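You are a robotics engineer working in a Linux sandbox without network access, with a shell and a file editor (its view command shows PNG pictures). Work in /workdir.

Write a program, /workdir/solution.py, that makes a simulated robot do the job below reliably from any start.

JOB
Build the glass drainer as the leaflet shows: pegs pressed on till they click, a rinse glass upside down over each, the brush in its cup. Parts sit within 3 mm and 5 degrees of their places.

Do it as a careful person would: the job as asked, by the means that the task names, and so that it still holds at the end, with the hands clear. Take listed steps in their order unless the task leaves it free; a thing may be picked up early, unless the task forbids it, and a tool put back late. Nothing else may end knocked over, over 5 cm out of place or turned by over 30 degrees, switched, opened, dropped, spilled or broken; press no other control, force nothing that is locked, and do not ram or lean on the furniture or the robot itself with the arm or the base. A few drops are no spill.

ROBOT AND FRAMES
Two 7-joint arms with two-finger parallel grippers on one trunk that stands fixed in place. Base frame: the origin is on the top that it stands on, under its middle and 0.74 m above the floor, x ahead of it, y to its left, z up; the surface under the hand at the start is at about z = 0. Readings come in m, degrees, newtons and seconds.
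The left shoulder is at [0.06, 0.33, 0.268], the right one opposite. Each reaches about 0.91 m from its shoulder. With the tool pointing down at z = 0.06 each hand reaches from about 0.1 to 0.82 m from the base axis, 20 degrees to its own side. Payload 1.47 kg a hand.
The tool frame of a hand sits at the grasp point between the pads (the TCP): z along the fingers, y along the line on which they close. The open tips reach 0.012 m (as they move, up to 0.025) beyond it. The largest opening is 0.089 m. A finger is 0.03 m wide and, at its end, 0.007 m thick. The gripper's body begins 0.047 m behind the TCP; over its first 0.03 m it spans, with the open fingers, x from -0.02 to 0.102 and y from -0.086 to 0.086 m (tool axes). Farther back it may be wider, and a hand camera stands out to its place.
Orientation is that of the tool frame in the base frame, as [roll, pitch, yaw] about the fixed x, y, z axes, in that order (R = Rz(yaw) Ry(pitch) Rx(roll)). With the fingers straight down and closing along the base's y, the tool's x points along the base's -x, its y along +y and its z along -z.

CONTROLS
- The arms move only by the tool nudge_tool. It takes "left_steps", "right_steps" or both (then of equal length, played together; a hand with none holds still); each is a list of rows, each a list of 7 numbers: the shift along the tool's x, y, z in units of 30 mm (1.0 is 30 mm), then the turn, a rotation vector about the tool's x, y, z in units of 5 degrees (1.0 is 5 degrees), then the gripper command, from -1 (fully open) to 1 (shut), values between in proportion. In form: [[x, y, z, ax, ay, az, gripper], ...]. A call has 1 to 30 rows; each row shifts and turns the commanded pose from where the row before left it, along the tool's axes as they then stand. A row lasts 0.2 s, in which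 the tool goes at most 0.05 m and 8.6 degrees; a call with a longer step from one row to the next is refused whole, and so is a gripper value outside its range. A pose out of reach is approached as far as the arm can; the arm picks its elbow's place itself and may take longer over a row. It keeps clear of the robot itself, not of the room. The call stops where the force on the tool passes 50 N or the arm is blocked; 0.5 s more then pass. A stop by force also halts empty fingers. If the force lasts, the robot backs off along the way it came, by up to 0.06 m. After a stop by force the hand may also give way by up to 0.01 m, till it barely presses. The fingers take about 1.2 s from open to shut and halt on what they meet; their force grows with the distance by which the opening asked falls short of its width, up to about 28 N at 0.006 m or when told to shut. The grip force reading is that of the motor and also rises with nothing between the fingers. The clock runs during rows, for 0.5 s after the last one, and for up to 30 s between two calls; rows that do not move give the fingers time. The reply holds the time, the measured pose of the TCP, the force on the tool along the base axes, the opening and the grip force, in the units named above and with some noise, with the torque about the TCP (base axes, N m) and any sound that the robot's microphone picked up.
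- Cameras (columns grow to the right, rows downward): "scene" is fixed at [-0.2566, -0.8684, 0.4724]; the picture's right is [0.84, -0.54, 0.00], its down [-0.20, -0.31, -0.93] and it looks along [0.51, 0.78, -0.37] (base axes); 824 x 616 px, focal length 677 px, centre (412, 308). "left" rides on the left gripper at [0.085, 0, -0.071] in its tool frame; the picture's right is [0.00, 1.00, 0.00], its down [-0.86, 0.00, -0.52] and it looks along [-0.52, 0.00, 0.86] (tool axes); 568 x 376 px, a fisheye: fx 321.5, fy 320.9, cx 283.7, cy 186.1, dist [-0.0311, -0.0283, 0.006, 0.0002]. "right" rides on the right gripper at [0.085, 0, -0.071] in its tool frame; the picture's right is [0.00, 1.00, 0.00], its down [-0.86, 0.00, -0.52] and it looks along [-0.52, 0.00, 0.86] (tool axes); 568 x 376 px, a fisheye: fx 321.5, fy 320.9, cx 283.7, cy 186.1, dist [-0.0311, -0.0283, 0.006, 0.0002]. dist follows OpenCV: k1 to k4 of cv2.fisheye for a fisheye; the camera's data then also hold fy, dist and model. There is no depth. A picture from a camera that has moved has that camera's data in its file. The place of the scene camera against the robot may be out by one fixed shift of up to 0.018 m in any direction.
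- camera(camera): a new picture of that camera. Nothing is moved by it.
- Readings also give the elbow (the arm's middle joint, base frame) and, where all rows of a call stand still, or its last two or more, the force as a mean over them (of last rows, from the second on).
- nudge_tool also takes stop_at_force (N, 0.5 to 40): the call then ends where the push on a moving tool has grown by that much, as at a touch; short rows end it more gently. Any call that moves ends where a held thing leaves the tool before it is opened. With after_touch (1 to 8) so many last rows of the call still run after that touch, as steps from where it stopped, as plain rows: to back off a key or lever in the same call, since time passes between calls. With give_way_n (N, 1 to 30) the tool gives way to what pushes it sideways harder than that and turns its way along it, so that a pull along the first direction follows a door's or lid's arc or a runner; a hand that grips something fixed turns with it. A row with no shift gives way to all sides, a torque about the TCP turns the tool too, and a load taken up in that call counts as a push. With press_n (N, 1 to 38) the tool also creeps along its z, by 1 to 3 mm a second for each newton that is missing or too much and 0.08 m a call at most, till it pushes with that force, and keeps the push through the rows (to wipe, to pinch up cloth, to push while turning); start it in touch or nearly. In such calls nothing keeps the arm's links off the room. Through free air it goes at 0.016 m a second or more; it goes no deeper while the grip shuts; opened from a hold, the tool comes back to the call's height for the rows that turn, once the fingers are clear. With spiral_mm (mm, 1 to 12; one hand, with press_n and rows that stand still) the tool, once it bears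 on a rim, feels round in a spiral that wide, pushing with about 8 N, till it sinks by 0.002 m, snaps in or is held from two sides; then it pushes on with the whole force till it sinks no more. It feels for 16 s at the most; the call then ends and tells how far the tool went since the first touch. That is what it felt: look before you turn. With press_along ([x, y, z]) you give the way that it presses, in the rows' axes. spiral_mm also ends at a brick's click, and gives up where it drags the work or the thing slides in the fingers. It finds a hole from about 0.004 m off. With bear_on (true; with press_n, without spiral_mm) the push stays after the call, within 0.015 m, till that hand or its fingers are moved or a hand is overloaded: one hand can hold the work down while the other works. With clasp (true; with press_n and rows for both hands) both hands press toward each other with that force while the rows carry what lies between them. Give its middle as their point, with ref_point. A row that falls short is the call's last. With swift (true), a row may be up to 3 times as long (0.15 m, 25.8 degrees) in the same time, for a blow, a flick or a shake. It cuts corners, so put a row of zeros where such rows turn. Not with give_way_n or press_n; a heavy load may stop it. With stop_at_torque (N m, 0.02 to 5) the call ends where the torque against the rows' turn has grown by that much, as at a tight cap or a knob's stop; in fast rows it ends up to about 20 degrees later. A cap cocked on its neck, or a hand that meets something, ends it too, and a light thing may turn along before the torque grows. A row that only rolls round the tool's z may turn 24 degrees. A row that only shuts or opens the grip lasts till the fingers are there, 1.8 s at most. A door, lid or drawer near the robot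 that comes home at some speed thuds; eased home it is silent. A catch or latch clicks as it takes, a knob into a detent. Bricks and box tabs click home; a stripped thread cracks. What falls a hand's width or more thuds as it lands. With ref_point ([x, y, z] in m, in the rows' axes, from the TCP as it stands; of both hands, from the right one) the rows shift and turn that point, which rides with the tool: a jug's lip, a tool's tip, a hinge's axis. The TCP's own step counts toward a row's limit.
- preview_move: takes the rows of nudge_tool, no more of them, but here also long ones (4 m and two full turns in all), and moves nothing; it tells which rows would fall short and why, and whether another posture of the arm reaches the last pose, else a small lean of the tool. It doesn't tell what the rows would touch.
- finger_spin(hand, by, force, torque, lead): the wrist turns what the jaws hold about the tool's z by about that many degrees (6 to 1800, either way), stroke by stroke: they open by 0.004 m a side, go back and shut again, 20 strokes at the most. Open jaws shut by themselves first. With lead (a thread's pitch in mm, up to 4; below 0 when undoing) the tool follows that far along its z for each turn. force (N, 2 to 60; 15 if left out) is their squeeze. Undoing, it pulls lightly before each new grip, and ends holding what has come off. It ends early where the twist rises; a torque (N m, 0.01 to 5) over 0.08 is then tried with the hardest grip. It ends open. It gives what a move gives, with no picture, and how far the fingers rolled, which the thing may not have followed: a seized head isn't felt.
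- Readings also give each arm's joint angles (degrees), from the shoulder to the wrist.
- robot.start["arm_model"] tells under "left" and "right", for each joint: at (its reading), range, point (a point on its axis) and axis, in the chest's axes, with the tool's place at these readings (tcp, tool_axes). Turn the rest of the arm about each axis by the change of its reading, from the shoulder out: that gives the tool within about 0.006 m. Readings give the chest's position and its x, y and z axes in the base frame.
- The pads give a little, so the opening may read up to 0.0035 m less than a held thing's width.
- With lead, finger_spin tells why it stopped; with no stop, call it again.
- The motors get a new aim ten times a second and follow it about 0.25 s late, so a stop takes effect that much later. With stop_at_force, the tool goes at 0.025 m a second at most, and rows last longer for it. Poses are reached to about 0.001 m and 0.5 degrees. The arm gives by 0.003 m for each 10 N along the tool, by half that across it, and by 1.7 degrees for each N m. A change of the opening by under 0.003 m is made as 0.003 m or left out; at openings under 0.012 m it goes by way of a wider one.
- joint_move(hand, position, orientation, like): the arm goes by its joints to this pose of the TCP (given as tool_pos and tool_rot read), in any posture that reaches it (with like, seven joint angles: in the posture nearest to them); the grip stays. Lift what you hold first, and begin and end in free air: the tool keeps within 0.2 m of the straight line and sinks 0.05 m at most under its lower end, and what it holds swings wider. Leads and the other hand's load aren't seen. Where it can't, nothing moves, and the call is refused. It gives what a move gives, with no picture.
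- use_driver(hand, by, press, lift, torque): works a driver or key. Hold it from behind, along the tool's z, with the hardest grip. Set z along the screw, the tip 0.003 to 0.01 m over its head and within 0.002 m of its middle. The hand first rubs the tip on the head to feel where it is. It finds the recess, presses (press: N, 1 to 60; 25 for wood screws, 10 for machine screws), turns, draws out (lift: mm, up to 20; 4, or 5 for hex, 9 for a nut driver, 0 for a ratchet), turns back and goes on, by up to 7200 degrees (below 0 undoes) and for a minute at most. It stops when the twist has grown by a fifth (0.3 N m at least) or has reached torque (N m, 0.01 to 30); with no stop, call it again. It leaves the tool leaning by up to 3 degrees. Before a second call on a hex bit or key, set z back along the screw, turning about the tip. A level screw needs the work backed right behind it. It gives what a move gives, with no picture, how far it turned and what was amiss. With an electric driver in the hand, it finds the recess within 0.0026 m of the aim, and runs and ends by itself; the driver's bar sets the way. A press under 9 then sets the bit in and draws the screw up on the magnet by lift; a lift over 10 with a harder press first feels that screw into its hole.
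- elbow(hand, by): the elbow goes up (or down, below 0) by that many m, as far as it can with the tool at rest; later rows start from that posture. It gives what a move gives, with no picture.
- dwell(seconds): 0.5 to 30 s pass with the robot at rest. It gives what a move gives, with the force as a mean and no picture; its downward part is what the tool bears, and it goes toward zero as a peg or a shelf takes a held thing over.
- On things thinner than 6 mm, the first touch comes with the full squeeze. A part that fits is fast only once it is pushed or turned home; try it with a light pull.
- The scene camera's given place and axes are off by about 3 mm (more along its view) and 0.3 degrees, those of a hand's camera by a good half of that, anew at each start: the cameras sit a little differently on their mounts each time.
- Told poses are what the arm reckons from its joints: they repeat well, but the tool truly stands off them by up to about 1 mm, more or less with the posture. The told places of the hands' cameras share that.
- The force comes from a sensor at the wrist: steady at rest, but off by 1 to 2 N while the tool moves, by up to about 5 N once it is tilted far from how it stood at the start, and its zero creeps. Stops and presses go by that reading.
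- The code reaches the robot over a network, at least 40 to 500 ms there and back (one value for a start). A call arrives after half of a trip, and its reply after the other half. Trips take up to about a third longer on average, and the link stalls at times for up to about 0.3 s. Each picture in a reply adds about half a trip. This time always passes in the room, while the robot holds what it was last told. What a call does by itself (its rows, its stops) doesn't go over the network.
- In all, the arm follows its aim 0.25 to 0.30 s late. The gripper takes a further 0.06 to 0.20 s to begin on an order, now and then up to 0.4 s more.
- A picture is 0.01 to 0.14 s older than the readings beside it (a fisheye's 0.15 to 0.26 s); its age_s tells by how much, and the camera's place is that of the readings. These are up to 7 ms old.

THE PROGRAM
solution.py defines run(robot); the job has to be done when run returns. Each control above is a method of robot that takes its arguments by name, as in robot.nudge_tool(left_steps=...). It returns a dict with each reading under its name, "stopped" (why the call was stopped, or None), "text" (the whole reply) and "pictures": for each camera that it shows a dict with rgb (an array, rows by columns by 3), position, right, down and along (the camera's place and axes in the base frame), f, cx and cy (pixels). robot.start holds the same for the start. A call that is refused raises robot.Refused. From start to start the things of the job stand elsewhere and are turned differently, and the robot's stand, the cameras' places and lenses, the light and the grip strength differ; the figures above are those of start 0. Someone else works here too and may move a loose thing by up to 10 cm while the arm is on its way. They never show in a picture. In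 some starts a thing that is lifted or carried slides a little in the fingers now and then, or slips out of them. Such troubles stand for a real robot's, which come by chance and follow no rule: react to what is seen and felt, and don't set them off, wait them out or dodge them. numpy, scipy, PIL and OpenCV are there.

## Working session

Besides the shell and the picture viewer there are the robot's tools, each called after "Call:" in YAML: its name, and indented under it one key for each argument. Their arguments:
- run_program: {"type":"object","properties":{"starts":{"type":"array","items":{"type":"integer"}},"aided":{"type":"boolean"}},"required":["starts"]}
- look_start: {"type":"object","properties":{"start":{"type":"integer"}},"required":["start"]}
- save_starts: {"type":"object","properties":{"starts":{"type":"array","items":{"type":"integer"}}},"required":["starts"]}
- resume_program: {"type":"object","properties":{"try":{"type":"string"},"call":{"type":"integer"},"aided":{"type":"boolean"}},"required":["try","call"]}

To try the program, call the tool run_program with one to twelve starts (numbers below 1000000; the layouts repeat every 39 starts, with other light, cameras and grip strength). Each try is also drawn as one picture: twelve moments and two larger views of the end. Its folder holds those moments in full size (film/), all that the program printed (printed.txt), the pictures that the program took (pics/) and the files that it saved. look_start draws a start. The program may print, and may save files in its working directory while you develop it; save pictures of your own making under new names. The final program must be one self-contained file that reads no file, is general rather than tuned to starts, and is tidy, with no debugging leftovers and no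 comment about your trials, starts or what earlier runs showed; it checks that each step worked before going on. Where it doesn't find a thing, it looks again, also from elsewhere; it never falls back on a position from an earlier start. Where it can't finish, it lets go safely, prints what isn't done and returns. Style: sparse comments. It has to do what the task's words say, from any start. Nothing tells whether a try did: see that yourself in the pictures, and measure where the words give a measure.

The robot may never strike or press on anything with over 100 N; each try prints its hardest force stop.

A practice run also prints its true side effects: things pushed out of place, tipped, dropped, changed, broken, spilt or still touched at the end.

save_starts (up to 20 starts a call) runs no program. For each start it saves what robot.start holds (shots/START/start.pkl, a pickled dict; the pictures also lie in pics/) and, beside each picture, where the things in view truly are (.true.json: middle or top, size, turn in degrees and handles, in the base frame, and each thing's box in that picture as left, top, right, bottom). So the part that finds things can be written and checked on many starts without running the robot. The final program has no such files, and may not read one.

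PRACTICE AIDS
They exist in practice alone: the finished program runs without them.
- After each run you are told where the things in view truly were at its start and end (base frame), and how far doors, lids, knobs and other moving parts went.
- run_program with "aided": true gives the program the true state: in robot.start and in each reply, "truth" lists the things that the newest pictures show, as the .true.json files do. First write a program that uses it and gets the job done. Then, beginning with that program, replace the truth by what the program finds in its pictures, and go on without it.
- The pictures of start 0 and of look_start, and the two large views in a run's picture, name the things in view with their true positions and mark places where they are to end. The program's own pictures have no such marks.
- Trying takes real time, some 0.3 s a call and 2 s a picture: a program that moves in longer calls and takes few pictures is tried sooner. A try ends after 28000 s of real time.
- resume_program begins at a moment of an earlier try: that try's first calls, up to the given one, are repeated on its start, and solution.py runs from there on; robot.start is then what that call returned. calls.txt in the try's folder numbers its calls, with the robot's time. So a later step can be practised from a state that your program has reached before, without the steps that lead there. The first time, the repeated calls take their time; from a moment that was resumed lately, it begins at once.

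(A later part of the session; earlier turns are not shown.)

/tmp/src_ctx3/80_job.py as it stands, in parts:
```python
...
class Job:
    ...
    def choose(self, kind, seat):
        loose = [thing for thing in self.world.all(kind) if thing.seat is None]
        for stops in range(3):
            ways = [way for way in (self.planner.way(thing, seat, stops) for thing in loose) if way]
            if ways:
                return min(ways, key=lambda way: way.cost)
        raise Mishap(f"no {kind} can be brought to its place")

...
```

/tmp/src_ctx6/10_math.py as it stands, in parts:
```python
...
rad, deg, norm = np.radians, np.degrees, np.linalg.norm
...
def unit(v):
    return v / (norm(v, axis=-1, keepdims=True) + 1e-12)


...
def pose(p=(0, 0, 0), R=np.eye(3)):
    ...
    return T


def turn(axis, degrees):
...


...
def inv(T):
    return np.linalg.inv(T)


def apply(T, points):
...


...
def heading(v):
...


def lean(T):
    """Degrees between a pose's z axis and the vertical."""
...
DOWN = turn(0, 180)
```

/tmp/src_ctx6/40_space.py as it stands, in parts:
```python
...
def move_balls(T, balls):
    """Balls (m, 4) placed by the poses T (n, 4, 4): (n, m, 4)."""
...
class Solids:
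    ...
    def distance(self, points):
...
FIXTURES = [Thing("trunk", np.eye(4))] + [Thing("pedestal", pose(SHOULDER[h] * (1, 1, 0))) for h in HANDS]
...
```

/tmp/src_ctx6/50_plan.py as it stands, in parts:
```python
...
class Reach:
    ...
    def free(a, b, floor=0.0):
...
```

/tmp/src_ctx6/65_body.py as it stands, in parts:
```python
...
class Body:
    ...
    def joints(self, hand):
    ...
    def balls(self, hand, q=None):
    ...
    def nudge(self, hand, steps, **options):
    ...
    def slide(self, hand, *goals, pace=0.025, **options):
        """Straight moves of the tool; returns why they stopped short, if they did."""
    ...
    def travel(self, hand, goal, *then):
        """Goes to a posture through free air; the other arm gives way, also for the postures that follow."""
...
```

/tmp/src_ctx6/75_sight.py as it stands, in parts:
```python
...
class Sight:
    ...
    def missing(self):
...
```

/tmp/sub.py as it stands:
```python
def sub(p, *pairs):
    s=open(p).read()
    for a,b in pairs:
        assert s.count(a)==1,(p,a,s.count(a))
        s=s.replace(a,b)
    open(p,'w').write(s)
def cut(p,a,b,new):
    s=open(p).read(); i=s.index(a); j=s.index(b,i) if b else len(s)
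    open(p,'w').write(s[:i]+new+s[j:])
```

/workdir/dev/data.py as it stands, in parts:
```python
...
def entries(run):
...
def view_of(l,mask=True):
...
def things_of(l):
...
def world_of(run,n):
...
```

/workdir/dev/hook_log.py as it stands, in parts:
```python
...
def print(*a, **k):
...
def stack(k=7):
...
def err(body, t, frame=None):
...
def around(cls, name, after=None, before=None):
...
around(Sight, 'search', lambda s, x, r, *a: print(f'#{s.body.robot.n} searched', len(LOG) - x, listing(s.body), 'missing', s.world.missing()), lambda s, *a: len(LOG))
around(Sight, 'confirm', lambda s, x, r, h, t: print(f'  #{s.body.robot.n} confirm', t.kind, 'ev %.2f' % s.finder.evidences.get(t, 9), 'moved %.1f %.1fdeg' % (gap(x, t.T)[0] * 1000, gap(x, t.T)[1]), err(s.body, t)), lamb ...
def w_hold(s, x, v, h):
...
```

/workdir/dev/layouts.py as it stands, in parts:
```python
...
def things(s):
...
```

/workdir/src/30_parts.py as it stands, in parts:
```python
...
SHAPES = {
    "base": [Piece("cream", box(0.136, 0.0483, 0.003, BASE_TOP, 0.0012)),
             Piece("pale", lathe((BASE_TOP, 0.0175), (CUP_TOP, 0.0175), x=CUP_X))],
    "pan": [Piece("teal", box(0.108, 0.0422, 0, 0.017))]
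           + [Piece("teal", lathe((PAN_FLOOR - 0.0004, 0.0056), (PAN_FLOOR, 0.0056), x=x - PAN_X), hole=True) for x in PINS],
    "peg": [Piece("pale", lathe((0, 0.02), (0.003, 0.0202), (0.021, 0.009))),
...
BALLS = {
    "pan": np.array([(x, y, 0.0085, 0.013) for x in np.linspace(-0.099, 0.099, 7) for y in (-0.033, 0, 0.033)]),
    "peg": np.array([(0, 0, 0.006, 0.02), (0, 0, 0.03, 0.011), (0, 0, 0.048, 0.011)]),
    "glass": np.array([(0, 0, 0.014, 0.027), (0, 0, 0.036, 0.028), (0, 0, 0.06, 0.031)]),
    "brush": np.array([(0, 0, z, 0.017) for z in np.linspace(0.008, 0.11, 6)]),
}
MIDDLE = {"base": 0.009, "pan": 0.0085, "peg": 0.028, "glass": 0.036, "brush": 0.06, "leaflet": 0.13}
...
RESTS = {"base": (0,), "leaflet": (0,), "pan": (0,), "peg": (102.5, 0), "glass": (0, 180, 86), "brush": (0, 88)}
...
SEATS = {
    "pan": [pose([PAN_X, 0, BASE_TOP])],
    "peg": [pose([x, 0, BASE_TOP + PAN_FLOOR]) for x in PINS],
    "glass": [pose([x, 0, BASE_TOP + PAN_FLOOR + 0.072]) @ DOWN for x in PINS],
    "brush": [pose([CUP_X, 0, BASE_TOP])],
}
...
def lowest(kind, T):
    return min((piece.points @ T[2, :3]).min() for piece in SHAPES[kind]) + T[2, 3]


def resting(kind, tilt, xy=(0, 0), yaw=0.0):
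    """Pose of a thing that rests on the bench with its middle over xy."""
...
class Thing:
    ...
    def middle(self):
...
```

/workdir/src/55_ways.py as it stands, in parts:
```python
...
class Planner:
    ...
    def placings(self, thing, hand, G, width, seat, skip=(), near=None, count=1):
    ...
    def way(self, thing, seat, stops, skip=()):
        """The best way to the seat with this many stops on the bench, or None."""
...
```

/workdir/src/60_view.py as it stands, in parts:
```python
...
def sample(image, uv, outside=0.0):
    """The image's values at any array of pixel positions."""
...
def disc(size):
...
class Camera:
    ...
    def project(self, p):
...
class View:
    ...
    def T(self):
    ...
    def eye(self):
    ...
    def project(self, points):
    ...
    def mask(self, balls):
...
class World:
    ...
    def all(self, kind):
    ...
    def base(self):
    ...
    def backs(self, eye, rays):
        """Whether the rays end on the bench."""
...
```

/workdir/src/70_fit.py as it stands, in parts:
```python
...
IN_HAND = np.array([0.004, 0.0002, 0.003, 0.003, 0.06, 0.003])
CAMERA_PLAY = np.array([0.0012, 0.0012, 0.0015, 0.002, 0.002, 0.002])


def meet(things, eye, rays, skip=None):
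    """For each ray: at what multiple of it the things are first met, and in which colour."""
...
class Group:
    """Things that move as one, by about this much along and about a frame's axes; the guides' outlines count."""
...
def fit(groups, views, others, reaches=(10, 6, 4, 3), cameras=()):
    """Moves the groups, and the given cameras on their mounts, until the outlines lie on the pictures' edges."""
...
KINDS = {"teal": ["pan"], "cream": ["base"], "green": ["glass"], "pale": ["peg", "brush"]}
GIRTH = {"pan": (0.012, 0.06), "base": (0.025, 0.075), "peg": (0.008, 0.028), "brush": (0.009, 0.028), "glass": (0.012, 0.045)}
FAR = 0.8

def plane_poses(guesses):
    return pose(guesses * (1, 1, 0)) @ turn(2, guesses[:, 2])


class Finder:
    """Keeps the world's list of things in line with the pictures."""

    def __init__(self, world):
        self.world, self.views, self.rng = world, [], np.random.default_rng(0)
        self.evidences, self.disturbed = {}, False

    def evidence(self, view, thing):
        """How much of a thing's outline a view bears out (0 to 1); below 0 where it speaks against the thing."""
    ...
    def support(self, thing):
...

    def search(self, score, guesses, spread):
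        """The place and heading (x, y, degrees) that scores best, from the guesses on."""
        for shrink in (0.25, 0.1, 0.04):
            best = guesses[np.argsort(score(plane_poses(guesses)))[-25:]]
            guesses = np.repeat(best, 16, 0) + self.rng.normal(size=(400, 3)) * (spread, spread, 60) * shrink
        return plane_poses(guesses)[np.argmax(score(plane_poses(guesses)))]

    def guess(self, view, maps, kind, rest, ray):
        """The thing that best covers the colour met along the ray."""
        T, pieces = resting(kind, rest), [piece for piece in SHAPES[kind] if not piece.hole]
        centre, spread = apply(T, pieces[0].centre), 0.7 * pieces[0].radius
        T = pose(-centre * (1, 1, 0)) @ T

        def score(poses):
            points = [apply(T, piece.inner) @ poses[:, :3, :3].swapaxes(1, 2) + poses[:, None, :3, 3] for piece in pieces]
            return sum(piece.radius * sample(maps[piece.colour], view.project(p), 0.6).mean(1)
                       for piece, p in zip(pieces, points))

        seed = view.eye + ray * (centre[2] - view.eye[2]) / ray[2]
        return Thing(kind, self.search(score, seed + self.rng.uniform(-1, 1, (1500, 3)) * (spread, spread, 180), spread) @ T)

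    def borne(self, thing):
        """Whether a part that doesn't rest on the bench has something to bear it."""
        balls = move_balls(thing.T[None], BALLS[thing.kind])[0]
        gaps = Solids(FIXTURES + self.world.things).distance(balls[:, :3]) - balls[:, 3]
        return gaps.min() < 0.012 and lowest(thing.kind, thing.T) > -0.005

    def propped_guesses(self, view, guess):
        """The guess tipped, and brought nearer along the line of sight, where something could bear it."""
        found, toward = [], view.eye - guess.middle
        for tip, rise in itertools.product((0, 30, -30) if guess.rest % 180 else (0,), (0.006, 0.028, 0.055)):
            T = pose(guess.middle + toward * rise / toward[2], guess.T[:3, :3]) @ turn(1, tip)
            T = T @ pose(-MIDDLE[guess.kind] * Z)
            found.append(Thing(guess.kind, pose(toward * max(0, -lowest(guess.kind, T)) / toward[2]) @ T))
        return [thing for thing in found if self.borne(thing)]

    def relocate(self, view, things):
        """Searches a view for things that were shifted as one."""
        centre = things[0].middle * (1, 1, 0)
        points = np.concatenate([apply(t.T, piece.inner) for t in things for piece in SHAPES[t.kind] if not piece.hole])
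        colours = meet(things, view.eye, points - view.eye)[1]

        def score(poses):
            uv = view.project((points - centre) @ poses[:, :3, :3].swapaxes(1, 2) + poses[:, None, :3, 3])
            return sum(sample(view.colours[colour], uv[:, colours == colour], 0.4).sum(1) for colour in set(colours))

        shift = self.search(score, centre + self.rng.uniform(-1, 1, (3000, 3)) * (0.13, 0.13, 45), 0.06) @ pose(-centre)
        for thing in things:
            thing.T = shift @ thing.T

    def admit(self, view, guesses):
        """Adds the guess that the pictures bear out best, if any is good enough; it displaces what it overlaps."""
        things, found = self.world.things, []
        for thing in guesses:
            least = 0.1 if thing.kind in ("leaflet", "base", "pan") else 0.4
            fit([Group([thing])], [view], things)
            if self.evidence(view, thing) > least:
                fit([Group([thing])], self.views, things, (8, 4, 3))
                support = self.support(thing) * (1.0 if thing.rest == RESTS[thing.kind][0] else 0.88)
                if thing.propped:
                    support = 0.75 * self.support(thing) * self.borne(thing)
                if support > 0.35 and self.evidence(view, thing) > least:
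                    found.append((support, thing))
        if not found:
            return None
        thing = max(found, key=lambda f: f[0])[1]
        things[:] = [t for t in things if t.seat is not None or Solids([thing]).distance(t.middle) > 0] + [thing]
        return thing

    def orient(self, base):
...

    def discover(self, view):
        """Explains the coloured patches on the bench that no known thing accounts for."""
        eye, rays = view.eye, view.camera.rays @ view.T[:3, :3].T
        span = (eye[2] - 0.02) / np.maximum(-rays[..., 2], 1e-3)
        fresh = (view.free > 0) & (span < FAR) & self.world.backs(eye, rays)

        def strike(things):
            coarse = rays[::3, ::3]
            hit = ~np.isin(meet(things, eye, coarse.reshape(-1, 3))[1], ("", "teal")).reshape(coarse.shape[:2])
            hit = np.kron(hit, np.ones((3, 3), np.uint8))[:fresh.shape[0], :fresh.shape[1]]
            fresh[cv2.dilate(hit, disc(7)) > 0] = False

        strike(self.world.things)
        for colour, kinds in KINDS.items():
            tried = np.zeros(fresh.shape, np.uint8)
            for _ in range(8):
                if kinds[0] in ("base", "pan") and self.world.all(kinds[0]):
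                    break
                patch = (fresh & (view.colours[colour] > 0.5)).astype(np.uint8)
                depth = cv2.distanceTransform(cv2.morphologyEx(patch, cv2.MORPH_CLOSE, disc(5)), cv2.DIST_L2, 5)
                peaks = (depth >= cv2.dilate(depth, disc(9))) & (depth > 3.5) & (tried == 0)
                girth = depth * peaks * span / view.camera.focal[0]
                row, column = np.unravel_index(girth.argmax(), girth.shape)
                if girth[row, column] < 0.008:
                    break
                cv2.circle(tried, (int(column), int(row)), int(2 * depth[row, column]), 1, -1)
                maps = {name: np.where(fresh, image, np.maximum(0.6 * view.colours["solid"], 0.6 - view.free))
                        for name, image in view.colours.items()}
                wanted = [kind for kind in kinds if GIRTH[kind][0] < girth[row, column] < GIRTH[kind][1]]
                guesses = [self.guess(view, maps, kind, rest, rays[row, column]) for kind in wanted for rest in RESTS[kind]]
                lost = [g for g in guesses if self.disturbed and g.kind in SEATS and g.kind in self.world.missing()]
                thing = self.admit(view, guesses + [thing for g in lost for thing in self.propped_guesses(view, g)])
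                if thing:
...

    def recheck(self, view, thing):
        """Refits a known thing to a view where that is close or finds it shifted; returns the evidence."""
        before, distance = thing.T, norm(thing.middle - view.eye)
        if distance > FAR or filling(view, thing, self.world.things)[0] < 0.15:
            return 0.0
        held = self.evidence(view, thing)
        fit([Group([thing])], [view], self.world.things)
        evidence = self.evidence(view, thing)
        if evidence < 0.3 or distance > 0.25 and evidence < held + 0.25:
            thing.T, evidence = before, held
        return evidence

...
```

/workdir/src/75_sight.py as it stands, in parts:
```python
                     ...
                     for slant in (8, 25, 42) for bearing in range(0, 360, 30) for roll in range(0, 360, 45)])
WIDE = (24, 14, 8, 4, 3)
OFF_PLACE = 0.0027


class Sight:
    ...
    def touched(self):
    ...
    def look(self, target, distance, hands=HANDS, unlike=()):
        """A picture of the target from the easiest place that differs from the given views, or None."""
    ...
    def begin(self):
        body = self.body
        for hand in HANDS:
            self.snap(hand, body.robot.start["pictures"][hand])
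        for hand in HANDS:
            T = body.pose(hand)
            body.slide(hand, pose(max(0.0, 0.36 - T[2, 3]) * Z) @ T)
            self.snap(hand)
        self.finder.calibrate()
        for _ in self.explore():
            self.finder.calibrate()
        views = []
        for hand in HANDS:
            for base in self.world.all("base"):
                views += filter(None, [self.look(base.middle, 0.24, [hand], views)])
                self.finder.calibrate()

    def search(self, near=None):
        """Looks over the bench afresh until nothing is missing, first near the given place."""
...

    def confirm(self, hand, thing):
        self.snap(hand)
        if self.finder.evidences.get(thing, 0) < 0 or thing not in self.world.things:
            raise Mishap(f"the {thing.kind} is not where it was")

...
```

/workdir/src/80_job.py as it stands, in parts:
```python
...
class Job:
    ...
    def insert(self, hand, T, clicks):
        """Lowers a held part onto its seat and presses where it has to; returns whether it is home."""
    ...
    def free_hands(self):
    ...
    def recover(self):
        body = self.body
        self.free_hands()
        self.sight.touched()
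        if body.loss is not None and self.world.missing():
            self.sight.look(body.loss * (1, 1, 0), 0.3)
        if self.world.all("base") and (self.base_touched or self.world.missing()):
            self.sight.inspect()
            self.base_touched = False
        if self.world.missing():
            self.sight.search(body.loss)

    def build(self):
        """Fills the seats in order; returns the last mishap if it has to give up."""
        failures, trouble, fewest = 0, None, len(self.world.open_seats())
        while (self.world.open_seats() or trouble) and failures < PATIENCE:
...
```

View /workdir/view/a.png

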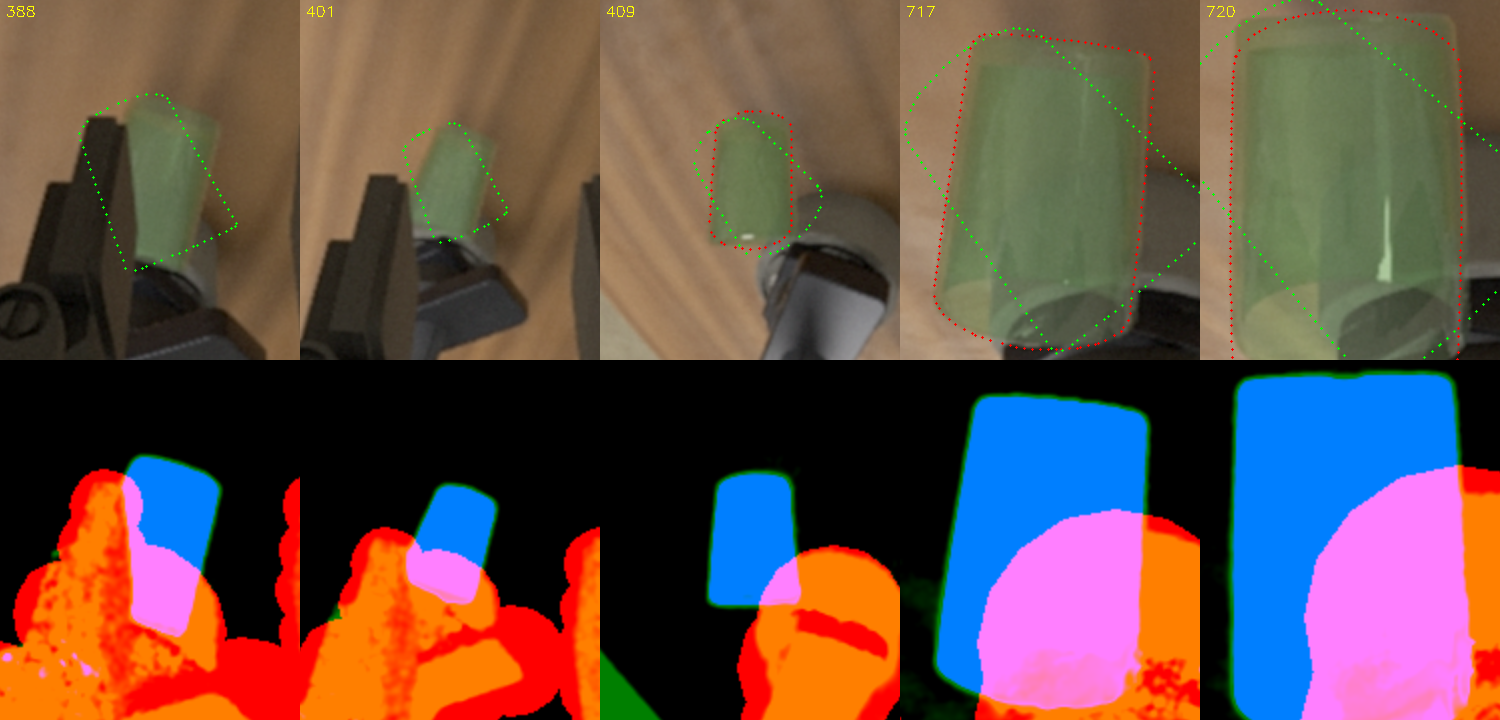

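```bash
cd /workdir; cat > /tmp/e.py <<'EOF'
exec(open('/tmp/sub.py').read())
sub('src/70_fit.py',
("fit([Group([thing])], self.views, things, (8, 4, 3))\n                support","fit([Group([thing])], self.views, things, WIDE if thing.propped else (8, 4, 3))\n                support"),
('''        fit([Group([thing])], [view], self.world.things)
        evidence''','''        fit([Group([thing])], self.views if thing.propped else [view], self.world.things)
        evidence'''),
("CAMERA_PLAY = np.array([0.0012, 0.0012, 0.0015, 0.002, 0.002, 0.002])\n","CAMERA_PLAY = np.array([0.0012, 0.0012, 0.0015, 0.002, 0.002, 0.002])\nWIDE = (24, 14, 8, 4, 3)\n"),
('''        """Whether a part that doesn't rest on the bench has something to bear it."""
''','''        """Whether a part is so near something that it could lean or lie on it."""
'''),
("Solids(FIXTURES + self.world.things).distance(balls[:, :3])","Solids(FIXTURES + [t for t in self.world.things if t is not thing]).distance(balls[:, :3])"))
sub('src/75_sight.py',("WIDE = (24, 14, 8, 4, 3)\n",""),
('''    def confirm(self''','''    def study(self, part):
        """Looks at a part from several sides and finds its pose anew from all those views."""
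        world, views = self.world, []
        self.touched()
        for _ in range(3):
            views += filter(None, [self.look(part.middle, 0.25, unlike=views)])
        for thing in world.all(part.kind):
            if views and thing.seat is None and norm(thing.middle - part.middle) < 0.04:
                world.things.remove(thing)
        for view in views:
            self.finder.discover(view)

    def confirm(self'''))
sub('src/80_job.py',
('''        body = self.body
        self.free_hands()
        self.sight.touched()
''','''        body, known = self.body, list(self.world.things)
        self.free_hands()
        self.sight.touched()
'''),
('''            self.sight.search(body.loss)
''','''            self.sight.search(body.loss)
        for thing in [thing for thing in self.world.things if thing not in known and thing.kind in SEATS]:
            if self.sight.finder.borne(thing):
                self.sight.study(thing)
'''))
sub('dev/hook_log.py',("around(Sight, 'confirm',","around(Sight, 'study', lambda s, x, r, p: print(f'#{s.body.robot.n} searched study', [(t.kind, t.middle.round(3).tolist(), t.propped, err(s.body, t)) for t in s.world.things if t.seat is None and norm(t.middle - p.middle) < .06]))\naround(Sight, 'confirm',"))
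EOF
python3 /tmp/e.py; cat > /tmp/a.py <<'EOF'
import sys,time; sys.path.insert(0,'/workdir/dev')
from data import *
L={l['n']:l for l in entries('022_start5')}
for ns in ((409,717,388),(388,401,409),(717,720,401),(720,717,409)):
        V=[view_of(L[n]) for n in ns]; w=world_of('022_start5',452); w.things=[x for x in things_of(L[717]) if not(x.kind=='glass' and x.middle[0]<.1)]
        f=Finder(w); f.disturbed=True; t0=time.time(); f.views=V
        for v in V: f.discover(v)
        g=[x for x in w.things if x.middle[0]<.1]
        print(ns,[(x.kind,x.middle.round(3),lean(x.T).round(),heading(x.T[:3,2]).round(),[round(f.evidence(v,x),2) for v in V]) for x in g],'%.1fs'%(time.time()-t0))
t0=time.time(); way=Planner(w).choose('glass',0); print(way and (way.hand,way.cost,way.second,way.stop and way.stop[1][:3,3],way.pick.T[:3,2]),time.time()-t0)
EOF
python3 /tmp/a.py
```

```text
(409, 717, 388) [('glass', array([0.052, 0.074, 0.026]), np.float64(86.0), np.float64(-165.0), [np.float64(0.7), np.float64(-0.5), np.float64(-0.5)])] 1.4s
(388, 401, 409) [('glass', array([0.054, 0.059, 0.026]), np.float64(86.0), np.float64(52.0), [np.float64(0.36), np.float64(0.44), np.float64(-0.5)])] 2.4s
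(717, 720, 401) [('glass', array([0.061, 0.073, 0.04 ]), np.float64(48.0), np.float64(-154.0), [np.float64(0.63), np.float64(0.63), np.float64(0.45)])] 1.2s
(720, 717, 409) [('glass', array([0.054, 0.07 , 0.043]), np.float64(158.0), np.float64(18.0), [np.float64(0.52), np.float64(0.52), np.float64(-0.5)])] 1.2s
('right', np.float64(8.376822226238467), None, None, array([ 0.27178331, -0.30499071, -0.91275106])) 0.22287583351135254
```

```bash
cd /workdir; cat > /tmp/e.py <<'EOF'
exec(open('/tmp/sub.py').read())
f='src/70_fit.py'
cut(f,'def plane_poses','class Finder','''def placed(values):
    """Poses from rows of x, y and heading, and of z, tilt and roll where these are given."""
    x, y, yaw, z, tilt, roll = np.pad(values, ((0, 0), (0, 6 - values.shape[1]))).T
    return pose(np.stack([x, y, z], 1)) @ turn(2, yaw) @ turn(1, tilt) @ turn(2, roll)


def cover(view, maps, kind, poses):
    """How well a thing lies on its colours at each of the poses."""
    pieces = [piece for piece in SHAPES[kind] if not piece.hole]
    points = [piece.inner @ poses[:, :3, :3].swapaxes(1, 2) + poses[:, None, :3, 3] for piece in pieces]
    return sum(piece.radius * sample(maps[piece.colour], view.project(p), 0.6).mean(1) for piece, p in zip(pieces, points))


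''')
cut(f,'    def search(self, score','    def relocate(','''    def search(self, score, guesses, spread):
        """The pose that scores best, from the guesses on."""
        spread = np.array([spread, spread, 60, spread, 60, 60])[:guesses.shape[1]]
        for shrink in np.geomspace(0.25, 0.04, len(spread)):
            best = guesses[np.argsort(score(placed(guesses)))[-25:]]
            guesses = np.repeat(best, 16, 0) + self.rng.normal(size=(400, len(spread))) * spread * shrink
        return placed(guesses)[np.argmax(score(placed(guesses)))]

    def leftovers(self, view):
        """Where a view should show bare bench or pan, and its colour maps with all else left in doubt."""
        rays = view.camera.rays[1::3, 1::3] @ view.T[:3, :3].T
        met = meet(self.world.things, view.eye, rays.reshape(-1, 3))[1].reshape(rays.shape[:2])
        known, bench = (cv2.resize(mask.astype(np.uint8), view.free.shape[::-1]) for mask in
                        (~np.isin(met, ("", "teal")), self.world.backs(view.eye, rays)))
        fresh = (view.free > 0) & (bench > cv2.dilate(known, disc(7)))
        doubt = np.maximum(0.6 * view.colours["solid"], 0.6 - view.free)
        return fresh, {name: np.where(fresh, image, doubt) for name, image in view.colours.items()}

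    def guess(self, view, maps, kind, rest, ray):
        """The thing at rest on the bench that best covers the colour met along the ray."""
        T, piece = resting(kind, rest), SHAPES[kind][0]
        centre, spread = apply(T, piece.centre), 0.7 * piece.radius
        T = pose(-centre * (1, 1, 0)) @ T
        seed = view.eye + ray * (centre[2] - view.eye[2]) / ray[2]
        guesses = seed + self.rng.uniform(-1, 1, (1500, 3)) * (spread, spread, 180)
        return Thing(kind, self.search(lambda poses: cover(view, maps, kind, poses @ T), guesses, spread) @ T)

    def guess_propped(self, view, kind, ray):
        """The same for a thing in any pose, by the last few views; both ways round."""
        seen, T = [(v, self.leftovers(v)[1]) for v in self.views[-3:]], pose(-MIDDLE[kind] * Z)
        spread, n = 0.5 * SHAPES[kind][0].radius, 4000
        seeds = view.eye + ray * (self.rng.uniform(0.015, 0.11, (n, 1)) - view.eye[2]) / ray[2]
        x, y, z = (seeds + self.rng.normal(size=(n, 3)) * spread).T
        yaw, tilt, roll = self.rng.uniform(-180, 180, (3, n))

        def score(poses):
            sunk = np.maximum(0, -lowest(kind, poses @ T))
            return sum(cover(v, maps, kind, poses @ T) for v, maps in seen) - sunk

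        best = self.search(score, np.column_stack([x, y, yaw, z, tilt, roll]), spread)
        return [Thing(kind, best @ T), Thing(kind, best @ DOWN @ T)]

    def borne(self, thing):
        """Whether a part is so near something that it could lean or lie on it."""
        balls = move_balls(thing.T[None], BALLS[thing.kind])[0]
        others = Solids(FIXTURES + [t for t in self.world.things if t is not thing])
        return (others.distance(balls[:, :3]) - balls[:, 3]).min() < 0.012 and lowest(thing.kind, thing.T) > -0.005

''')
cut(f,'    def discover(self','    def recheck(','''    def discover(self, view):
        """Explains the coloured patches on the bench that no known thing accounts for."""
        world, rays = self.world, view.camera.rays @ view.T[:3, :3].T
        span = (view.eye[2] - 0.02) / np.maximum(-rays[..., 2], 1e-3)
        fresh, maps = self.leftovers(view)
        for colour, kinds in KINDS.items():
            tried = (span > FAR).astype(np.uint8)
            for _ in range(8):
                patch = (fresh & (view.colours[colour] > 0.5)).astype(np.uint8)
                depth = cv2.distanceTransform(cv2.morphologyEx(patch, cv2.MORPH_CLOSE, disc(5)), cv2.DIST_L2, 5)
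                peaks = (depth >= cv2.dilate(depth, disc(9))) & (depth > 3.5) & (tried == 0)
                girth = depth * peaks * span / view.camera.focal[0]
                row, column = np.unravel_index(girth.argmax(), girth.shape)
                if girth[row, column] < 0.008 or kinds[0] in ("base", "pan") and world.all(kinds[0]):
                    break
                cv2.circle(tried, (int(column), int(row)), int(2 * depth[row, column]), 1, -1)
                guesses, ray = [], rays[row, column]
                for kind in [kind for kind in kinds if GIRTH[kind][0] < girth[row, column] < GIRTH[kind][1]]:
                    guesses += [self.guess(view, maps, kind, rest, ray) for rest in RESTS[kind]]
                    if self.disturbed and kind in SEATS and kind in world.missing():
                        guesses += self.guess_propped(view, kind, ray)
                if self.admit(view, guesses):
                    fresh, maps = self.leftovers(view)

''')
sub(f,('''            fit([Group([thing])], [view], things)
            if self.evidence(view, thing) > least:
                fit([Group([thing])], self.views, things, WIDE if thing.propped else (8, 4, 3))
''','''            fit([Group([thing])], self.views[-3:] if thing.propped else [view], things)
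            if self.evidence(view, thing) > least:
                fit([Group([thing])], self.views, things, (8, 4, 3))
'''),("WIDE = (24, 14, 8, 4, 3)\n",""),
('''        if not found:
            return None
        thing = max(found, key=lambda f: f[0])[1]
        things[:] = [t for t in things if t.seat is not None or Solids([thing]).distance(t.middle) > 0] + [thing]
        return thing
''','''        if found:
            thing = max(found, key=lambda f: f[0])[1]
            things[:] = [t for t in things if t.seat is not None or Solids([thing]).distance(t.middle) > 0] + [thing]
        return bool(found)
'''))
sub('src/75_sight.py',("OFF_PLACE = 0.0027\n","WIDE = (24, 14, 8, 4, 3)\nOFF_PLACE = 0.0027\n"))
sub('src/30_parts.py',("    return min((piece.points @ T[2, :3]).min() for piece in SHAPES[kind]) + T[2, 3]","    return np.min([(T[..., 2, :3] @ piece.points.T).min(-1) for piece in SHAPES[kind]], 0) + T[..., 2, 3]"))
EOF
python3 /tmp/e.py; python3 /tmp/a.py
```

```text
(409, 717, 388) [('glass', array([0.053, 0.074, 0.026]), np.float64(86.0), np.float64(-164.0), [np.float64(0.69), np.float64(-0.5), np.float64(-0.5)])] 1.4s
(388, 401, 409) [('glass', array([0.054, 0.059, 0.026]), np.float64(86.0), np.float64(52.0), [np.float64(0.36), np.float64(0.44), np.float64(-0.5)])] 2.1s
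(717, 720, 401) [('glass', array([0.047, 0.067, 0.026]), np.float64(86.0), np.float64(-155.0), [np.float64(0.4), np.float64(-0.5), np.float64(-0.5)])] 1.4s
(720, 717, 409) [('glass', array([0.061, 0.073, 0.04 ]), np.float64(48.0), np.float64(-154.0), [np.float64(0.62), np.float64(0.64), np.float64(0.55)])] 1.4s
('right', np.float64(5.683489646974654), None, array([ 0.41110097, -0.19795615,  0.02360251]), array([-0.76425776, -0.37233297, -0.52657215])) 7.107413291931152
```

```bash
cd /workdir; cat > /tmp/b.py <<'EOF'
import sys,time; sys.path.insert(0,'/workdir/dev')
from data import *
L={l['n']:l for l in entries('022_start5')}
for ns in ((409,717,388),(388,401,409),(717,720,401),(720,717,409)):
        V=[view_of(L[n]) for n in ns]; w=world_of('022_start5',452); w.things=[x for x in things_of(L[717]) if not(x.kind=='glass' and x.middle[0]<.1)]
        f=Finder(w); f.disturbed=True; t0=time.time(); f.views=V; print(ns,w.missing())
        d=lambda x:(x.middle.round(3).tolist(),round(lean(x.T)),round(heading(x.T[:3,2])),[round(float(f.evidence(v,x)),2) for v in V],round(float(f.support(x)),2),f.borne(x))
        for i in range(3):
          for g in f.guess_propped(V[0],'glass',unit(np.array([.061,.073,.04])-V[0].eye)):
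            a=d(g)[:3]; fit([Group([g])],V,w.things); print('  ',a,d(g))
EOF
python3 /tmp/b.py
```

```text
(409, 717, 388) ['glass']
   ([0.045, 0.07, 0.032], 73, 8) ([0.053, 0.07, 0.038], 77, 17, [-0.5, -0.5, -0.5], 0.0, np.True_)
   ([0.045, 0.07, 0.032], 107, -172) ([0.048, 0.073, 0.027], 98, -168, [0.52, -0.5, -0.5], 0.49, np.False_)
   ([0.049, 0.074, 0.028], 86, 13) ([0.045, 0.067, 0.028], 86, 17, [-0.5, -0.5, -0.5], 0.0, np.True_)
   ([0.049, 0.074, 0.028], 94, -167) ([0.055, 0.071, 0.037], 73, -155, [-0.5, 0.54, -0.0], 0.54, np.True_)
   ([0.058, 0.071, 0.036], 68, -161) ([0.059, 0.072, 0.037], 57, -154, [0.64, 0.6, 0.23], 1.47, np.True_)
   ([0.058, 0.071, 0.036], 112, 19) ([0.058, 0.072, 0.037], 121, 16, [0.51, 0.4, -0.5], 0.91, np.False_)
(388, 401, 409) ['glass']
   ([0.065, 0.075, 0.037], 3, 22) ([0.064, 0.074, 0.045], 22, -152, [0.29, 0.47, -0.5], 0.65, np.True_)
   ([0.065, 0.075, 0.037], 177, -158) ([0.064, 0.074, 0.046], 174, -81, [0.35, 0.42, -0.5], 0.66, np.False_)
   ([0.064, 0.074, 0.037], 4, 145) ([0.062, 0.071, 0.041], 39, -144, [0.37, 0.51, 0.68], 1.42, np.True_)
   ([0.064, 0.074, 0.037], 176, -35) ([0.06, 0.069, 0.045], 156, 41, [0.35, 0.44, 0.6], 1.27, np.True_)
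   ([0.063, 0.072, 0.036], 0, -110) ([0.063, 0.072, 0.036], 0, -110, [-0.5, 0.41, -0.5], 0.3, np.False_)
   ([0.063, 0.072, 0.036], 180, 70) ([0.06, 0.067, 0.036], 180, 70, [0.3, 0.43, -0.5], 0.6, np.True_)
(717, 720, 401) ['glass']
   ([0.063, 0.07, 0.042], 170, -112) ([0.059, 0.071, 0.046], 170, 22, [0.43, 0.46, 0.39], 1.19, np.True_)
   ([0.063, 0.07, 0.042], 10, 68) ([0.064, 0.071, 0.043], 5, 65, [-0.5, -0.5, -0.5], 0.0, np.True_)
   ([0.068, 0.074, 0.043], 114, -135) ([0.061, 0.069, 0.034], 116, -135, [-0.5, -0.5, 0.49], 0.35, np.False_)
   ([0.068, 0.074, 0.043], 66, 45) ([0.059, 0.068, 0.04], 66, 40, [-0.5, -0.5, 0.38], 0.27, np.True_)
   ([0.066, 0.073, 0.043], 118, -135) ([0.063, 0.071, 0.034], 119, -133, [-0.5, -0.5, 0.47], 0.34, np.False_)
   ([0.066, 0.073, 0.043], 62, 45) ([0.058, 0.071, 0.04], 66, 44, [-0.5, -0.5, 0.33], 0.24, np.True_)
(720, 717, 409) ['glass']
   ([0.068, 0.071, 0.044], 113, -171) ([0.068, 0.071, 0.045], 110, -168, [-0.5, -0.5, 0.58], 0.58, np.True_)
   ([0.068, 0.071, 0.044], 67, 9) ([0.061, 0.072, 0.047], 71, 11, [-0.5, -0.5, -0.5], 0.0, np.True_)
   ([0.044, 0.066, 0.034], 82, 14) ([0.054, 0.07, 0.043], 106, 14, [-0.5, -0.5, -0.5], 0.0, np.True_)
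   ([0.044, 0.066, 0.034], 98, -166) ([0.054, 0.071, 0.037], 69, -158, [0.4, 0.48, 0.45], 1.32, np.True_)
   ([0.058, 0.073, 0.039], 54, -153) ([0.061, 0.073, 0.04], 48, -154, [0.64, 0.64, 0.55], 1.83, np.True_)
   ([0.058, 0.073, 0.039], 126, 27) ([0.053, 0.071, 0.036], 140, 21, [0.43, 0.44, 0.58], 1.43, np.False_)
```

```bash
cd /workdir; cat > /tmp/e.py <<'EOF'
exec(open('/tmp/sub.py').read())
f='src/70_fit.py'
cut(f,'def cover(','class Finder','''def cover(view, maps, kind, poses, scale=1.0):
    """How well a thing, with its pieces enlarged by this scale, lies on its colours at each of the poses."""
    total = 0
    for piece in [piece for piece in SHAPES[kind] if not piece.hole]:
        points = piece.centre + scale * (piece.inner - piece.centre)
        uv = view.project(points @ poses[:, :3, :3].swapaxes(1, 2) + poses[:, None, :3, 3])
        total += piece.radius * sample(maps[piece.colour], uv, 0.6).mean(1)
    return total


''')
sub(f,('''            sunk = np.maximum(0, -lowest(kind, poses @ T))
            return sum(cover(v, maps, kind, poses @ T) for v, maps in seen) - sunk
''','''            fills = [cover(v, maps, kind, poses @ T, 1.1) - 0.6 * cover(v, maps, kind, poses @ T, 1.4) for v, maps in seen]
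            return sum(fills) + np.minimum(0, lowest(kind, poses @ T))
'''))
EOF
python3 /tmp/e.py; python3 /tmp/b.py | awk 'NR%7==1 || /True_/' | cut -c1-130
```

```text
(409, 717, 388) ['glass']
   ([0.07, 0.067, 0.05], 127, 27) ([0.063, 0.072, 0.04], 126, 25, [0.5, -0.5, -0.5], 0.5, np.True_)
   ([0.07, 0.067, 0.05], 53, -153) ([0.06, 0.073, 0.038], 56, -154, [0.65, 0.61, 0.26], 1.52, np.True_)
   ([0.06, 0.075, 0.042], 58, -146) ([0.06, 0.072, 0.038], 55, -154, [0.66, 0.59, 0.26], 1.51, np.True_)
   ([0.059, 0.069, 0.042], 134, 20) ([0.058, 0.072, 0.044], 141, 15, [-0.5, 0.52, 0.26], 0.78, np.True_)
   ([0.059, 0.069, 0.042], 46, -160) ([0.061, 0.073, 0.041], 45, -154, [0.57, 0.59, 0.35], 1.5, np.True_)
(388, 401, 409) ['glass']
   ([0.06, 0.087, 0.045], 129, 14) ([0.059, 0.069, 0.043], 148, 37, [0.37, 0.39, 0.57], 1.23, np.True_)
   ([0.06, 0.087, 0.045], 51, -166) ([0.062, 0.071, 0.041], 44, -145, [0.39, 0.49, 0.77], 1.53, np.True_)
   ([0.06, 0.069, 0.044], 136, 22) ([0.06, 0.07, 0.043], 138, 25, [0.29, 0.38, 0.66], 1.24, np.True_)
   ([0.06, 0.069, 0.044], 44, -158) ([0.062, 0.071, 0.04], 44, -145, [0.39, 0.55, 0.74], 1.54, np.True_)
(717, 720, 401) ['glass']
   ([0.061, 0.071, 0.045], 133, 20) ([0.061, 0.073, 0.044], 133, 15, [0.43, 0.43, 0.39], 1.15, np.True_)
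   ([0.061, 0.071, 0.045], 47, -160) ([0.061, 0.073, 0.04], 48, -154, [0.65, 0.62, 0.45], 1.59, np.True_)
   ([0.058, 0.074, 0.043], 125, 33) ([0.062, 0.078, 0.044], 131, 28, [-0.5, 0.41, -0.5], 0.41, np.True_)
   ([0.058, 0.074, 0.043], 55, -147) ([0.061, 0.073, 0.04], 48, -154, [0.63, 0.61, 0.44], 1.56, np.True_)
   ([0.062, 0.071, 0.046], 172, -128) ([0.057, 0.071, 0.047], 167, 21, [0.44, 0.48, -0.5], 0.92, np.True_)
   ([0.062, 0.071, 0.046], 8, 52) ([0.062, 0.073, 0.047], 33, -153, [0.51, 0.41, 0.44], 1.25, np.True_)
(720, 717, 409) ['glass']
   ([0.062, 0.06, 0.046], 148, 81) ([0.057, 0.069, 0.043], 150, 35, [-0.5, -0.5, 0.51], 0.51, np.True_)
   ([0.062, 0.06, 0.046], 32, -99) ([0.064, 0.07, 0.046], 37, -137, [-0.5, -0.5, 0.57], 0.57, np.True_)
   ([0.064, 0.069, 0.048], 128, 18) ([0.061, 0.072, 0.045], 128, 16, [0.44, -0.5, -0.5], 0.44, np.True_)
   ([0.064, 0.069, 0.048], 52, -162) ([0.061, 0.073, 0.04], 48, -154, [0.63, 0.64, 0.57], 1.84, np.True_)
   ([0.058, 0.07, 0.042], 131, 20) ([0.062, 0.073, 0.045], 131, 15, [0.46, 0.43, -0.5], 0.89, np.True_)
   ([0.058, 0.07, 0.042], 49, -160) ([0.061, 0.073, 0.04], 48, -154, [0.63, 0.63, 0.55], 1.81, np.True_)
```

```bash
cd /workdir; cat > /tmp/e.py <<'EOF'
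exec(open('/tmp/sub.py').read())
f='src/70_fit.py'
sub(f,('''        best = self.search(score, np.column_stack([x, y, yaw, z, tilt, roll]), spread)
        return [Thing(kind, best @ T), Thing(kind, best @ DOWN @ T)]
''','''        best = [self.search(score, guesses, spread) for guesses in np.split(np.column_stack([x, y, yaw, z, tilt, roll]), 3)]
        return [Thing(kind, P @ flip @ T) for P in best for flip in (np.eye(4), DOWN)]
'''),("radius, 4000","radius, 6000"),(".min() < 0.012 and lowest",".min() < 0.015 and lowest"))
EOF
python3 /tmp/e.py; python3 /tmp/a.py | cut -c1-200
cat > dev/hook_drop.py <<'EOF'

# ---- dev only: drop parts over the assembly to practise recovery
_seat = Job.seat
DROPPED = set()
def w_seat(self, hand, seat):
    body = self.body; hold = body.holds[hand]; key = (hold.thing.kind, seat)
    rng = np.random.default_rng(int(body.reply['time'] * 10))
    if key not in DROPPED and self.world.all('base') and key in DROPS:
        DROPPED.add(key)
        puts = self.planner.placings(hold.thing, hand, hold.G, hold.width, seat, near=body.joints(hand))
        if puts:
            body.travel(hand, puts[0].q_hover, puts[0].q)
            B = self.world.base.T; local = apply(inv(B), body.pose(hand)[:3, 3])
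            shift = B[:3, :3] @ np.array([rng.uniform(-.09, .09) - local[0], rng.uniform(-.035, .035), 0])
            up = pose((0.135 - lowest(hold.thing.kind, body.pose(hand) @ inv(hold.G))) * Z) @ body.pose(hand)
            body.slide(hand, up, pose(shift) @ up)
            print('TEST DROP', key, shift.round(3))
            body.robot.nudge_tool(**{hand + '_steps': [[0, 0, 0, 0, 0, 0, -1]]})
            body.nudge(hand, [np.eye(4)])
    return _seat(self, hand, seat)
Job.seat = w_seat
DROPS = {('peg', 2), ('peg', 1), ('peg', 0), ('glass', 2), ('glass', 1), ('brush', 0)}
EOF
dev/build.sh log drop
```

```text
(409, 717, 388) [('glass', array([0.052, 0.074, 0.026]), np.float64(86.0), np.float64(-165.0), [np.float64(0.7), np.float64(-0.5), np.float64(-0.5)])] 1.7s
(388, 401, 409) [('glass', array([0.054, 0.059, 0.026]), np.float64(86.0), np.float64(52.0), [np.float64(0.36), np.float64(0.44), np.float64(-0.5)])] 2.2s
(717, 720, 401) [('glass', array([0.061, 0.073, 0.04 ]), np.float64(48.0), np.float64(-154.0), [np.float64(0.62), np.float64(0.62), np.float64(0.49)])] 1.8s
(720, 717, 409) [('glass', array([0.061, 0.073, 0.04 ]), np.float64(48.0), np.float64(-154.0), [np.float64(0.62), np.float64(0.64), np.float64(0.55)])] 1.8s
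('right', np.float64(5.685080503481207), None, array([ 0.41110097, -0.19795615,  0.02360251]), array([-0.76378525, -0.37255451, -0.52710078])) 6.671703577041626
2222 solution.py
```

Call:
run_program:
  starts: [23,24,25,26]
  aided: true

```text
start 23: the program ran to its end; ended at 2561 s after 1188 calls; force stops 0; side effects: none; picture: runs/023_start23/film.png
truly, at the start (base frame, m): drip pan middle [0.381, 0.475, 0.009], turned 137.0 degrees; rinse glass middle [0.311, 0.283, 0.036], turned 60.0 degrees; rinse glass middle [0.177, -0.114, 0.036], turned -42.0 degrees; rinse glass middle [0.231, -0.008, 0.036], turned -57.0 degrees; glass brush middle [0.16, 0.155, 0.06], turned 59.0 degrees; drying peg middle [0.562, 0.317, 0.014], turned -42.0 degrees; drying peg middle [0.558, 0.442, 0.014], turned -169.0 degrees; drying peg middle [0.267, 0.375, 0.014], turned -35.0 degrees; glass drainer leaflet middle [0.623, -0.025, 0.133], turned -133.0 degrees; drainer base middle [0.396, 0.17, 0.024], turned -135.0 degrees
truly, at the end (base frame, m): drip pan middle [0.412, 0.186, 0.031], turned 45.0 degrees; rinse glass middle [0.208, 0.026, 0.028], turned -97.0 degrees; rinse glass middle [0.411, 0.184, 0.062], turned 134.0 degrees; rinse glass middle [0.258, 0.021, 0.026], turned 88.0 degrees; glass brush middle [0.16, 0.155, 0.06], turned 59.0 degrees; drying peg middle [0.362, 0.136, 0.054], turned -44.0 degrees; drying peg middle [0.411, 0.185, 0.054], turned 42.0 degrees; drying peg middle [0.461, 0.235, 0.054], turned -75.0 degrees; drainer base middle [0.396, 0.17, 0.024], turned -135.0 degrees; glass drainer leaflet middle [0.624, -0.025, 0.133], turned -133.0 degrees
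Not done: glass 3, brush 1 (the right arm met something under the glass)
SEATED 6 calls 1183 pictures 195 wall 3923 cpu 391

start 24: the program ran to its end; ended at 703 s after 368 calls; force stops 0; side effects: none; picture: runs/023_start24/film.png
truly, at the start (base frame, m): drip pan middle [0.305, 0.222, 0.009], turned -32.0 degrees; rinse glass middle [0.311, -0.552, 0.036], turned -163.0 degrees; rinse glass middle [0.184, -0.367, 0.036], turned 83.0 degrees; rinse glass middle [0.183, -0.267, 0.036], turned -150.0 degrees; glass brush middle [0.441, -0.538, 0.06], turned -139.0 degrees; drying peg middle [0.435, -0.155, 0.014], turned -157.0 degrees; drying peg middle [0.047, -0.115, 0.014], turned 54.0 degrees; drying peg middle [0.247, -0.031, 0.014], turned -7.0 degrees; drainer base middle [0.31, -0.25, 0.024], turned -90.0 degrees; glass drainer leaflet middle [0.596, -0.373, 0.133], turned -87.0 degrees
truly, at the end (base frame, m): drip pan middle [0.309, -0.229, 0.031], turned -90.0 degrees; rinse glass middle [0.311, -0.552, 0.036], turned -163.0 degrees; rinse glass middle [0.184, -0.367, 0.036], turned 83.0 degrees; rinse glass middle [0.183, -0.267, 0.036], turned -150.0 degrees; glass brush middle [0.441, -0.538, 0.06], turned -139.0 degrees; drying peg middle [0.435, -0.155, 0.014], turned -157.0 degrees; drying peg middle [0.047, -0.115, 0.014], turned 54.0 degrees; drying peg middle [0.283, -0.217, 0.039], turned 32.0 degrees; drainer base middle [0.31, -0.25, 0.024], turned -90.0 degrees; glass drainer leaflet middle [0.596, -0.373, 0.133], turned -87.0 degrees
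Not done: peg 1, peg 2, peg 3, glass 1, glass 2, glass 3, brush 1 (no peg was found that can be brought to the base)
SEATED 1 calls 368 pictures 96 wall 1216 cpu 287

start 25: the program ran to its end; ended at 702 s after 400 calls; force stops 0; side effects: none; picture: runs/023_start25/film.png
truly, at the start (base frame, m): drip pan middle [0.503, 0.587, 0.009], turned 132.0 degrees; rinse glass middle [0.402, 0.474, 0.036], turned 153.0 degrees; rinse glass middle [0.263, 0.038, 0.036], turned 94.0 degrees; rinse glass middle [0.137, 0.001, 0.036], turned 49.0 degrees; glass brush middle [0.197, -0.086, 0.06], turned 0.0 degrees; drying peg middle [0.709, 0.333, 0.014], turned 55.0 degrees; drying peg middle [0.396, 0.091, 0.014], turned -104.0 degrees; drying peg middle [0.681, 0.459, 0.014], turned 122.0 degrees; glass drainer leaflet middle [0.568, 0.035, 0.133], turned -136.0 degrees; drainer base middle [0.396, 0.241, 0.024], turned -135.0 degrees
truly, at the end (base frame, m): drip pan middle [0.411, 0.256, 0.031], turned 45.0 degrees; rinse glass middle [0.402, 0.474, 0.036], turned 153.0 degrees; rinse glass middle [0.263, 0.038, 0.036], turned 94.0 degrees; rinse glass middle [0.137, 0.001, 0.036], turned 49.0 degrees; glass brush middle [0.197, -0.086, 0.06], turned 0.0 degrees; drying peg middle [0.709, 0.333, 0.014], turned 55.0 degrees; drying peg middle [0.396, 0.091, 0.014], turned -104.0 degrees; drying peg middle [0.375, 0.211, 0.04], turned -148.0 degrees; drainer base middle [0.396, 0.241, 0.024], turned -135.0 degrees; glass drainer leaflet middle [0.568, 0.035, 0.133], turned -136.0 degrees
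Not done: peg 1, peg 2, peg 3, glass 1, glass 2, glass 3, brush 1 (no peg was found that can be brought to the base)
SEATED 1 calls 400 pictures 106 wall 1226 cpu 256

start 26: the program ran to its end; ended at 845 s after 324 calls; force stops 0; side effects: none; picture: runs/023_start26/film.png
truly, at the start (base frame, m): drip pan middle [0.259, 0.4, 0.009], turned -147.0 degrees; rinse glass middle [0.194, 0.232, 0.036], turned 54.0 degrees; rinse glass middle [0.268, 0.021, 0.036], turned -150.0 degrees; rinse glass middle [0.13, -0.003, 0.036], turned -57.0 degrees; glass brush middle [0.371, -0.088, 0.06], turned 13.0 degrees; drying peg middle [0.577, 0.529, 0.014], turned 51.0 degrees; drying peg middle [0.698, 0.291, 0.014], turned -81.0 degrees; drying peg middle [0.475, 0.079, 0.014], turned -14.0 degrees; glass drainer leaflet middle [0.669, 0.009, 0.133], turned -130.0 degrees; drainer base middle [0.396, 0.17, 0.024], turned -135.0 degrees
truly, at the end (base frame, m): drip pan middle [0.412, 0.186, 0.031], turned -135.0 degrees; rinse glass middle [0.194, 0.232, 0.036], turned 54.0 degrees; rinse glass middle [0.268, 0.021, 0.036], turned -150.0 degrees; rinse glass middle [0.13, -0.003, 0.036], turned -57.0 degrees; glass brush middle [0.371, -0.088, 0.06], turned 13.0 degrees; drying peg middle [0.4, 0.176, 0.04], turned -161.0 degrees; drying peg middle [0.237, -0.141, 0.028], turned -165.0 degrees; drying peg middle [0.362, 0.136, 0.054], turned -103.0 degrees
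Not done: peg 2, peg 3, glass 1, glass 2, glass 3, brush 1 (the peg is not where it was)
SEATED 2 calls 324 pictures 59 wall 1474 cpu 392
```

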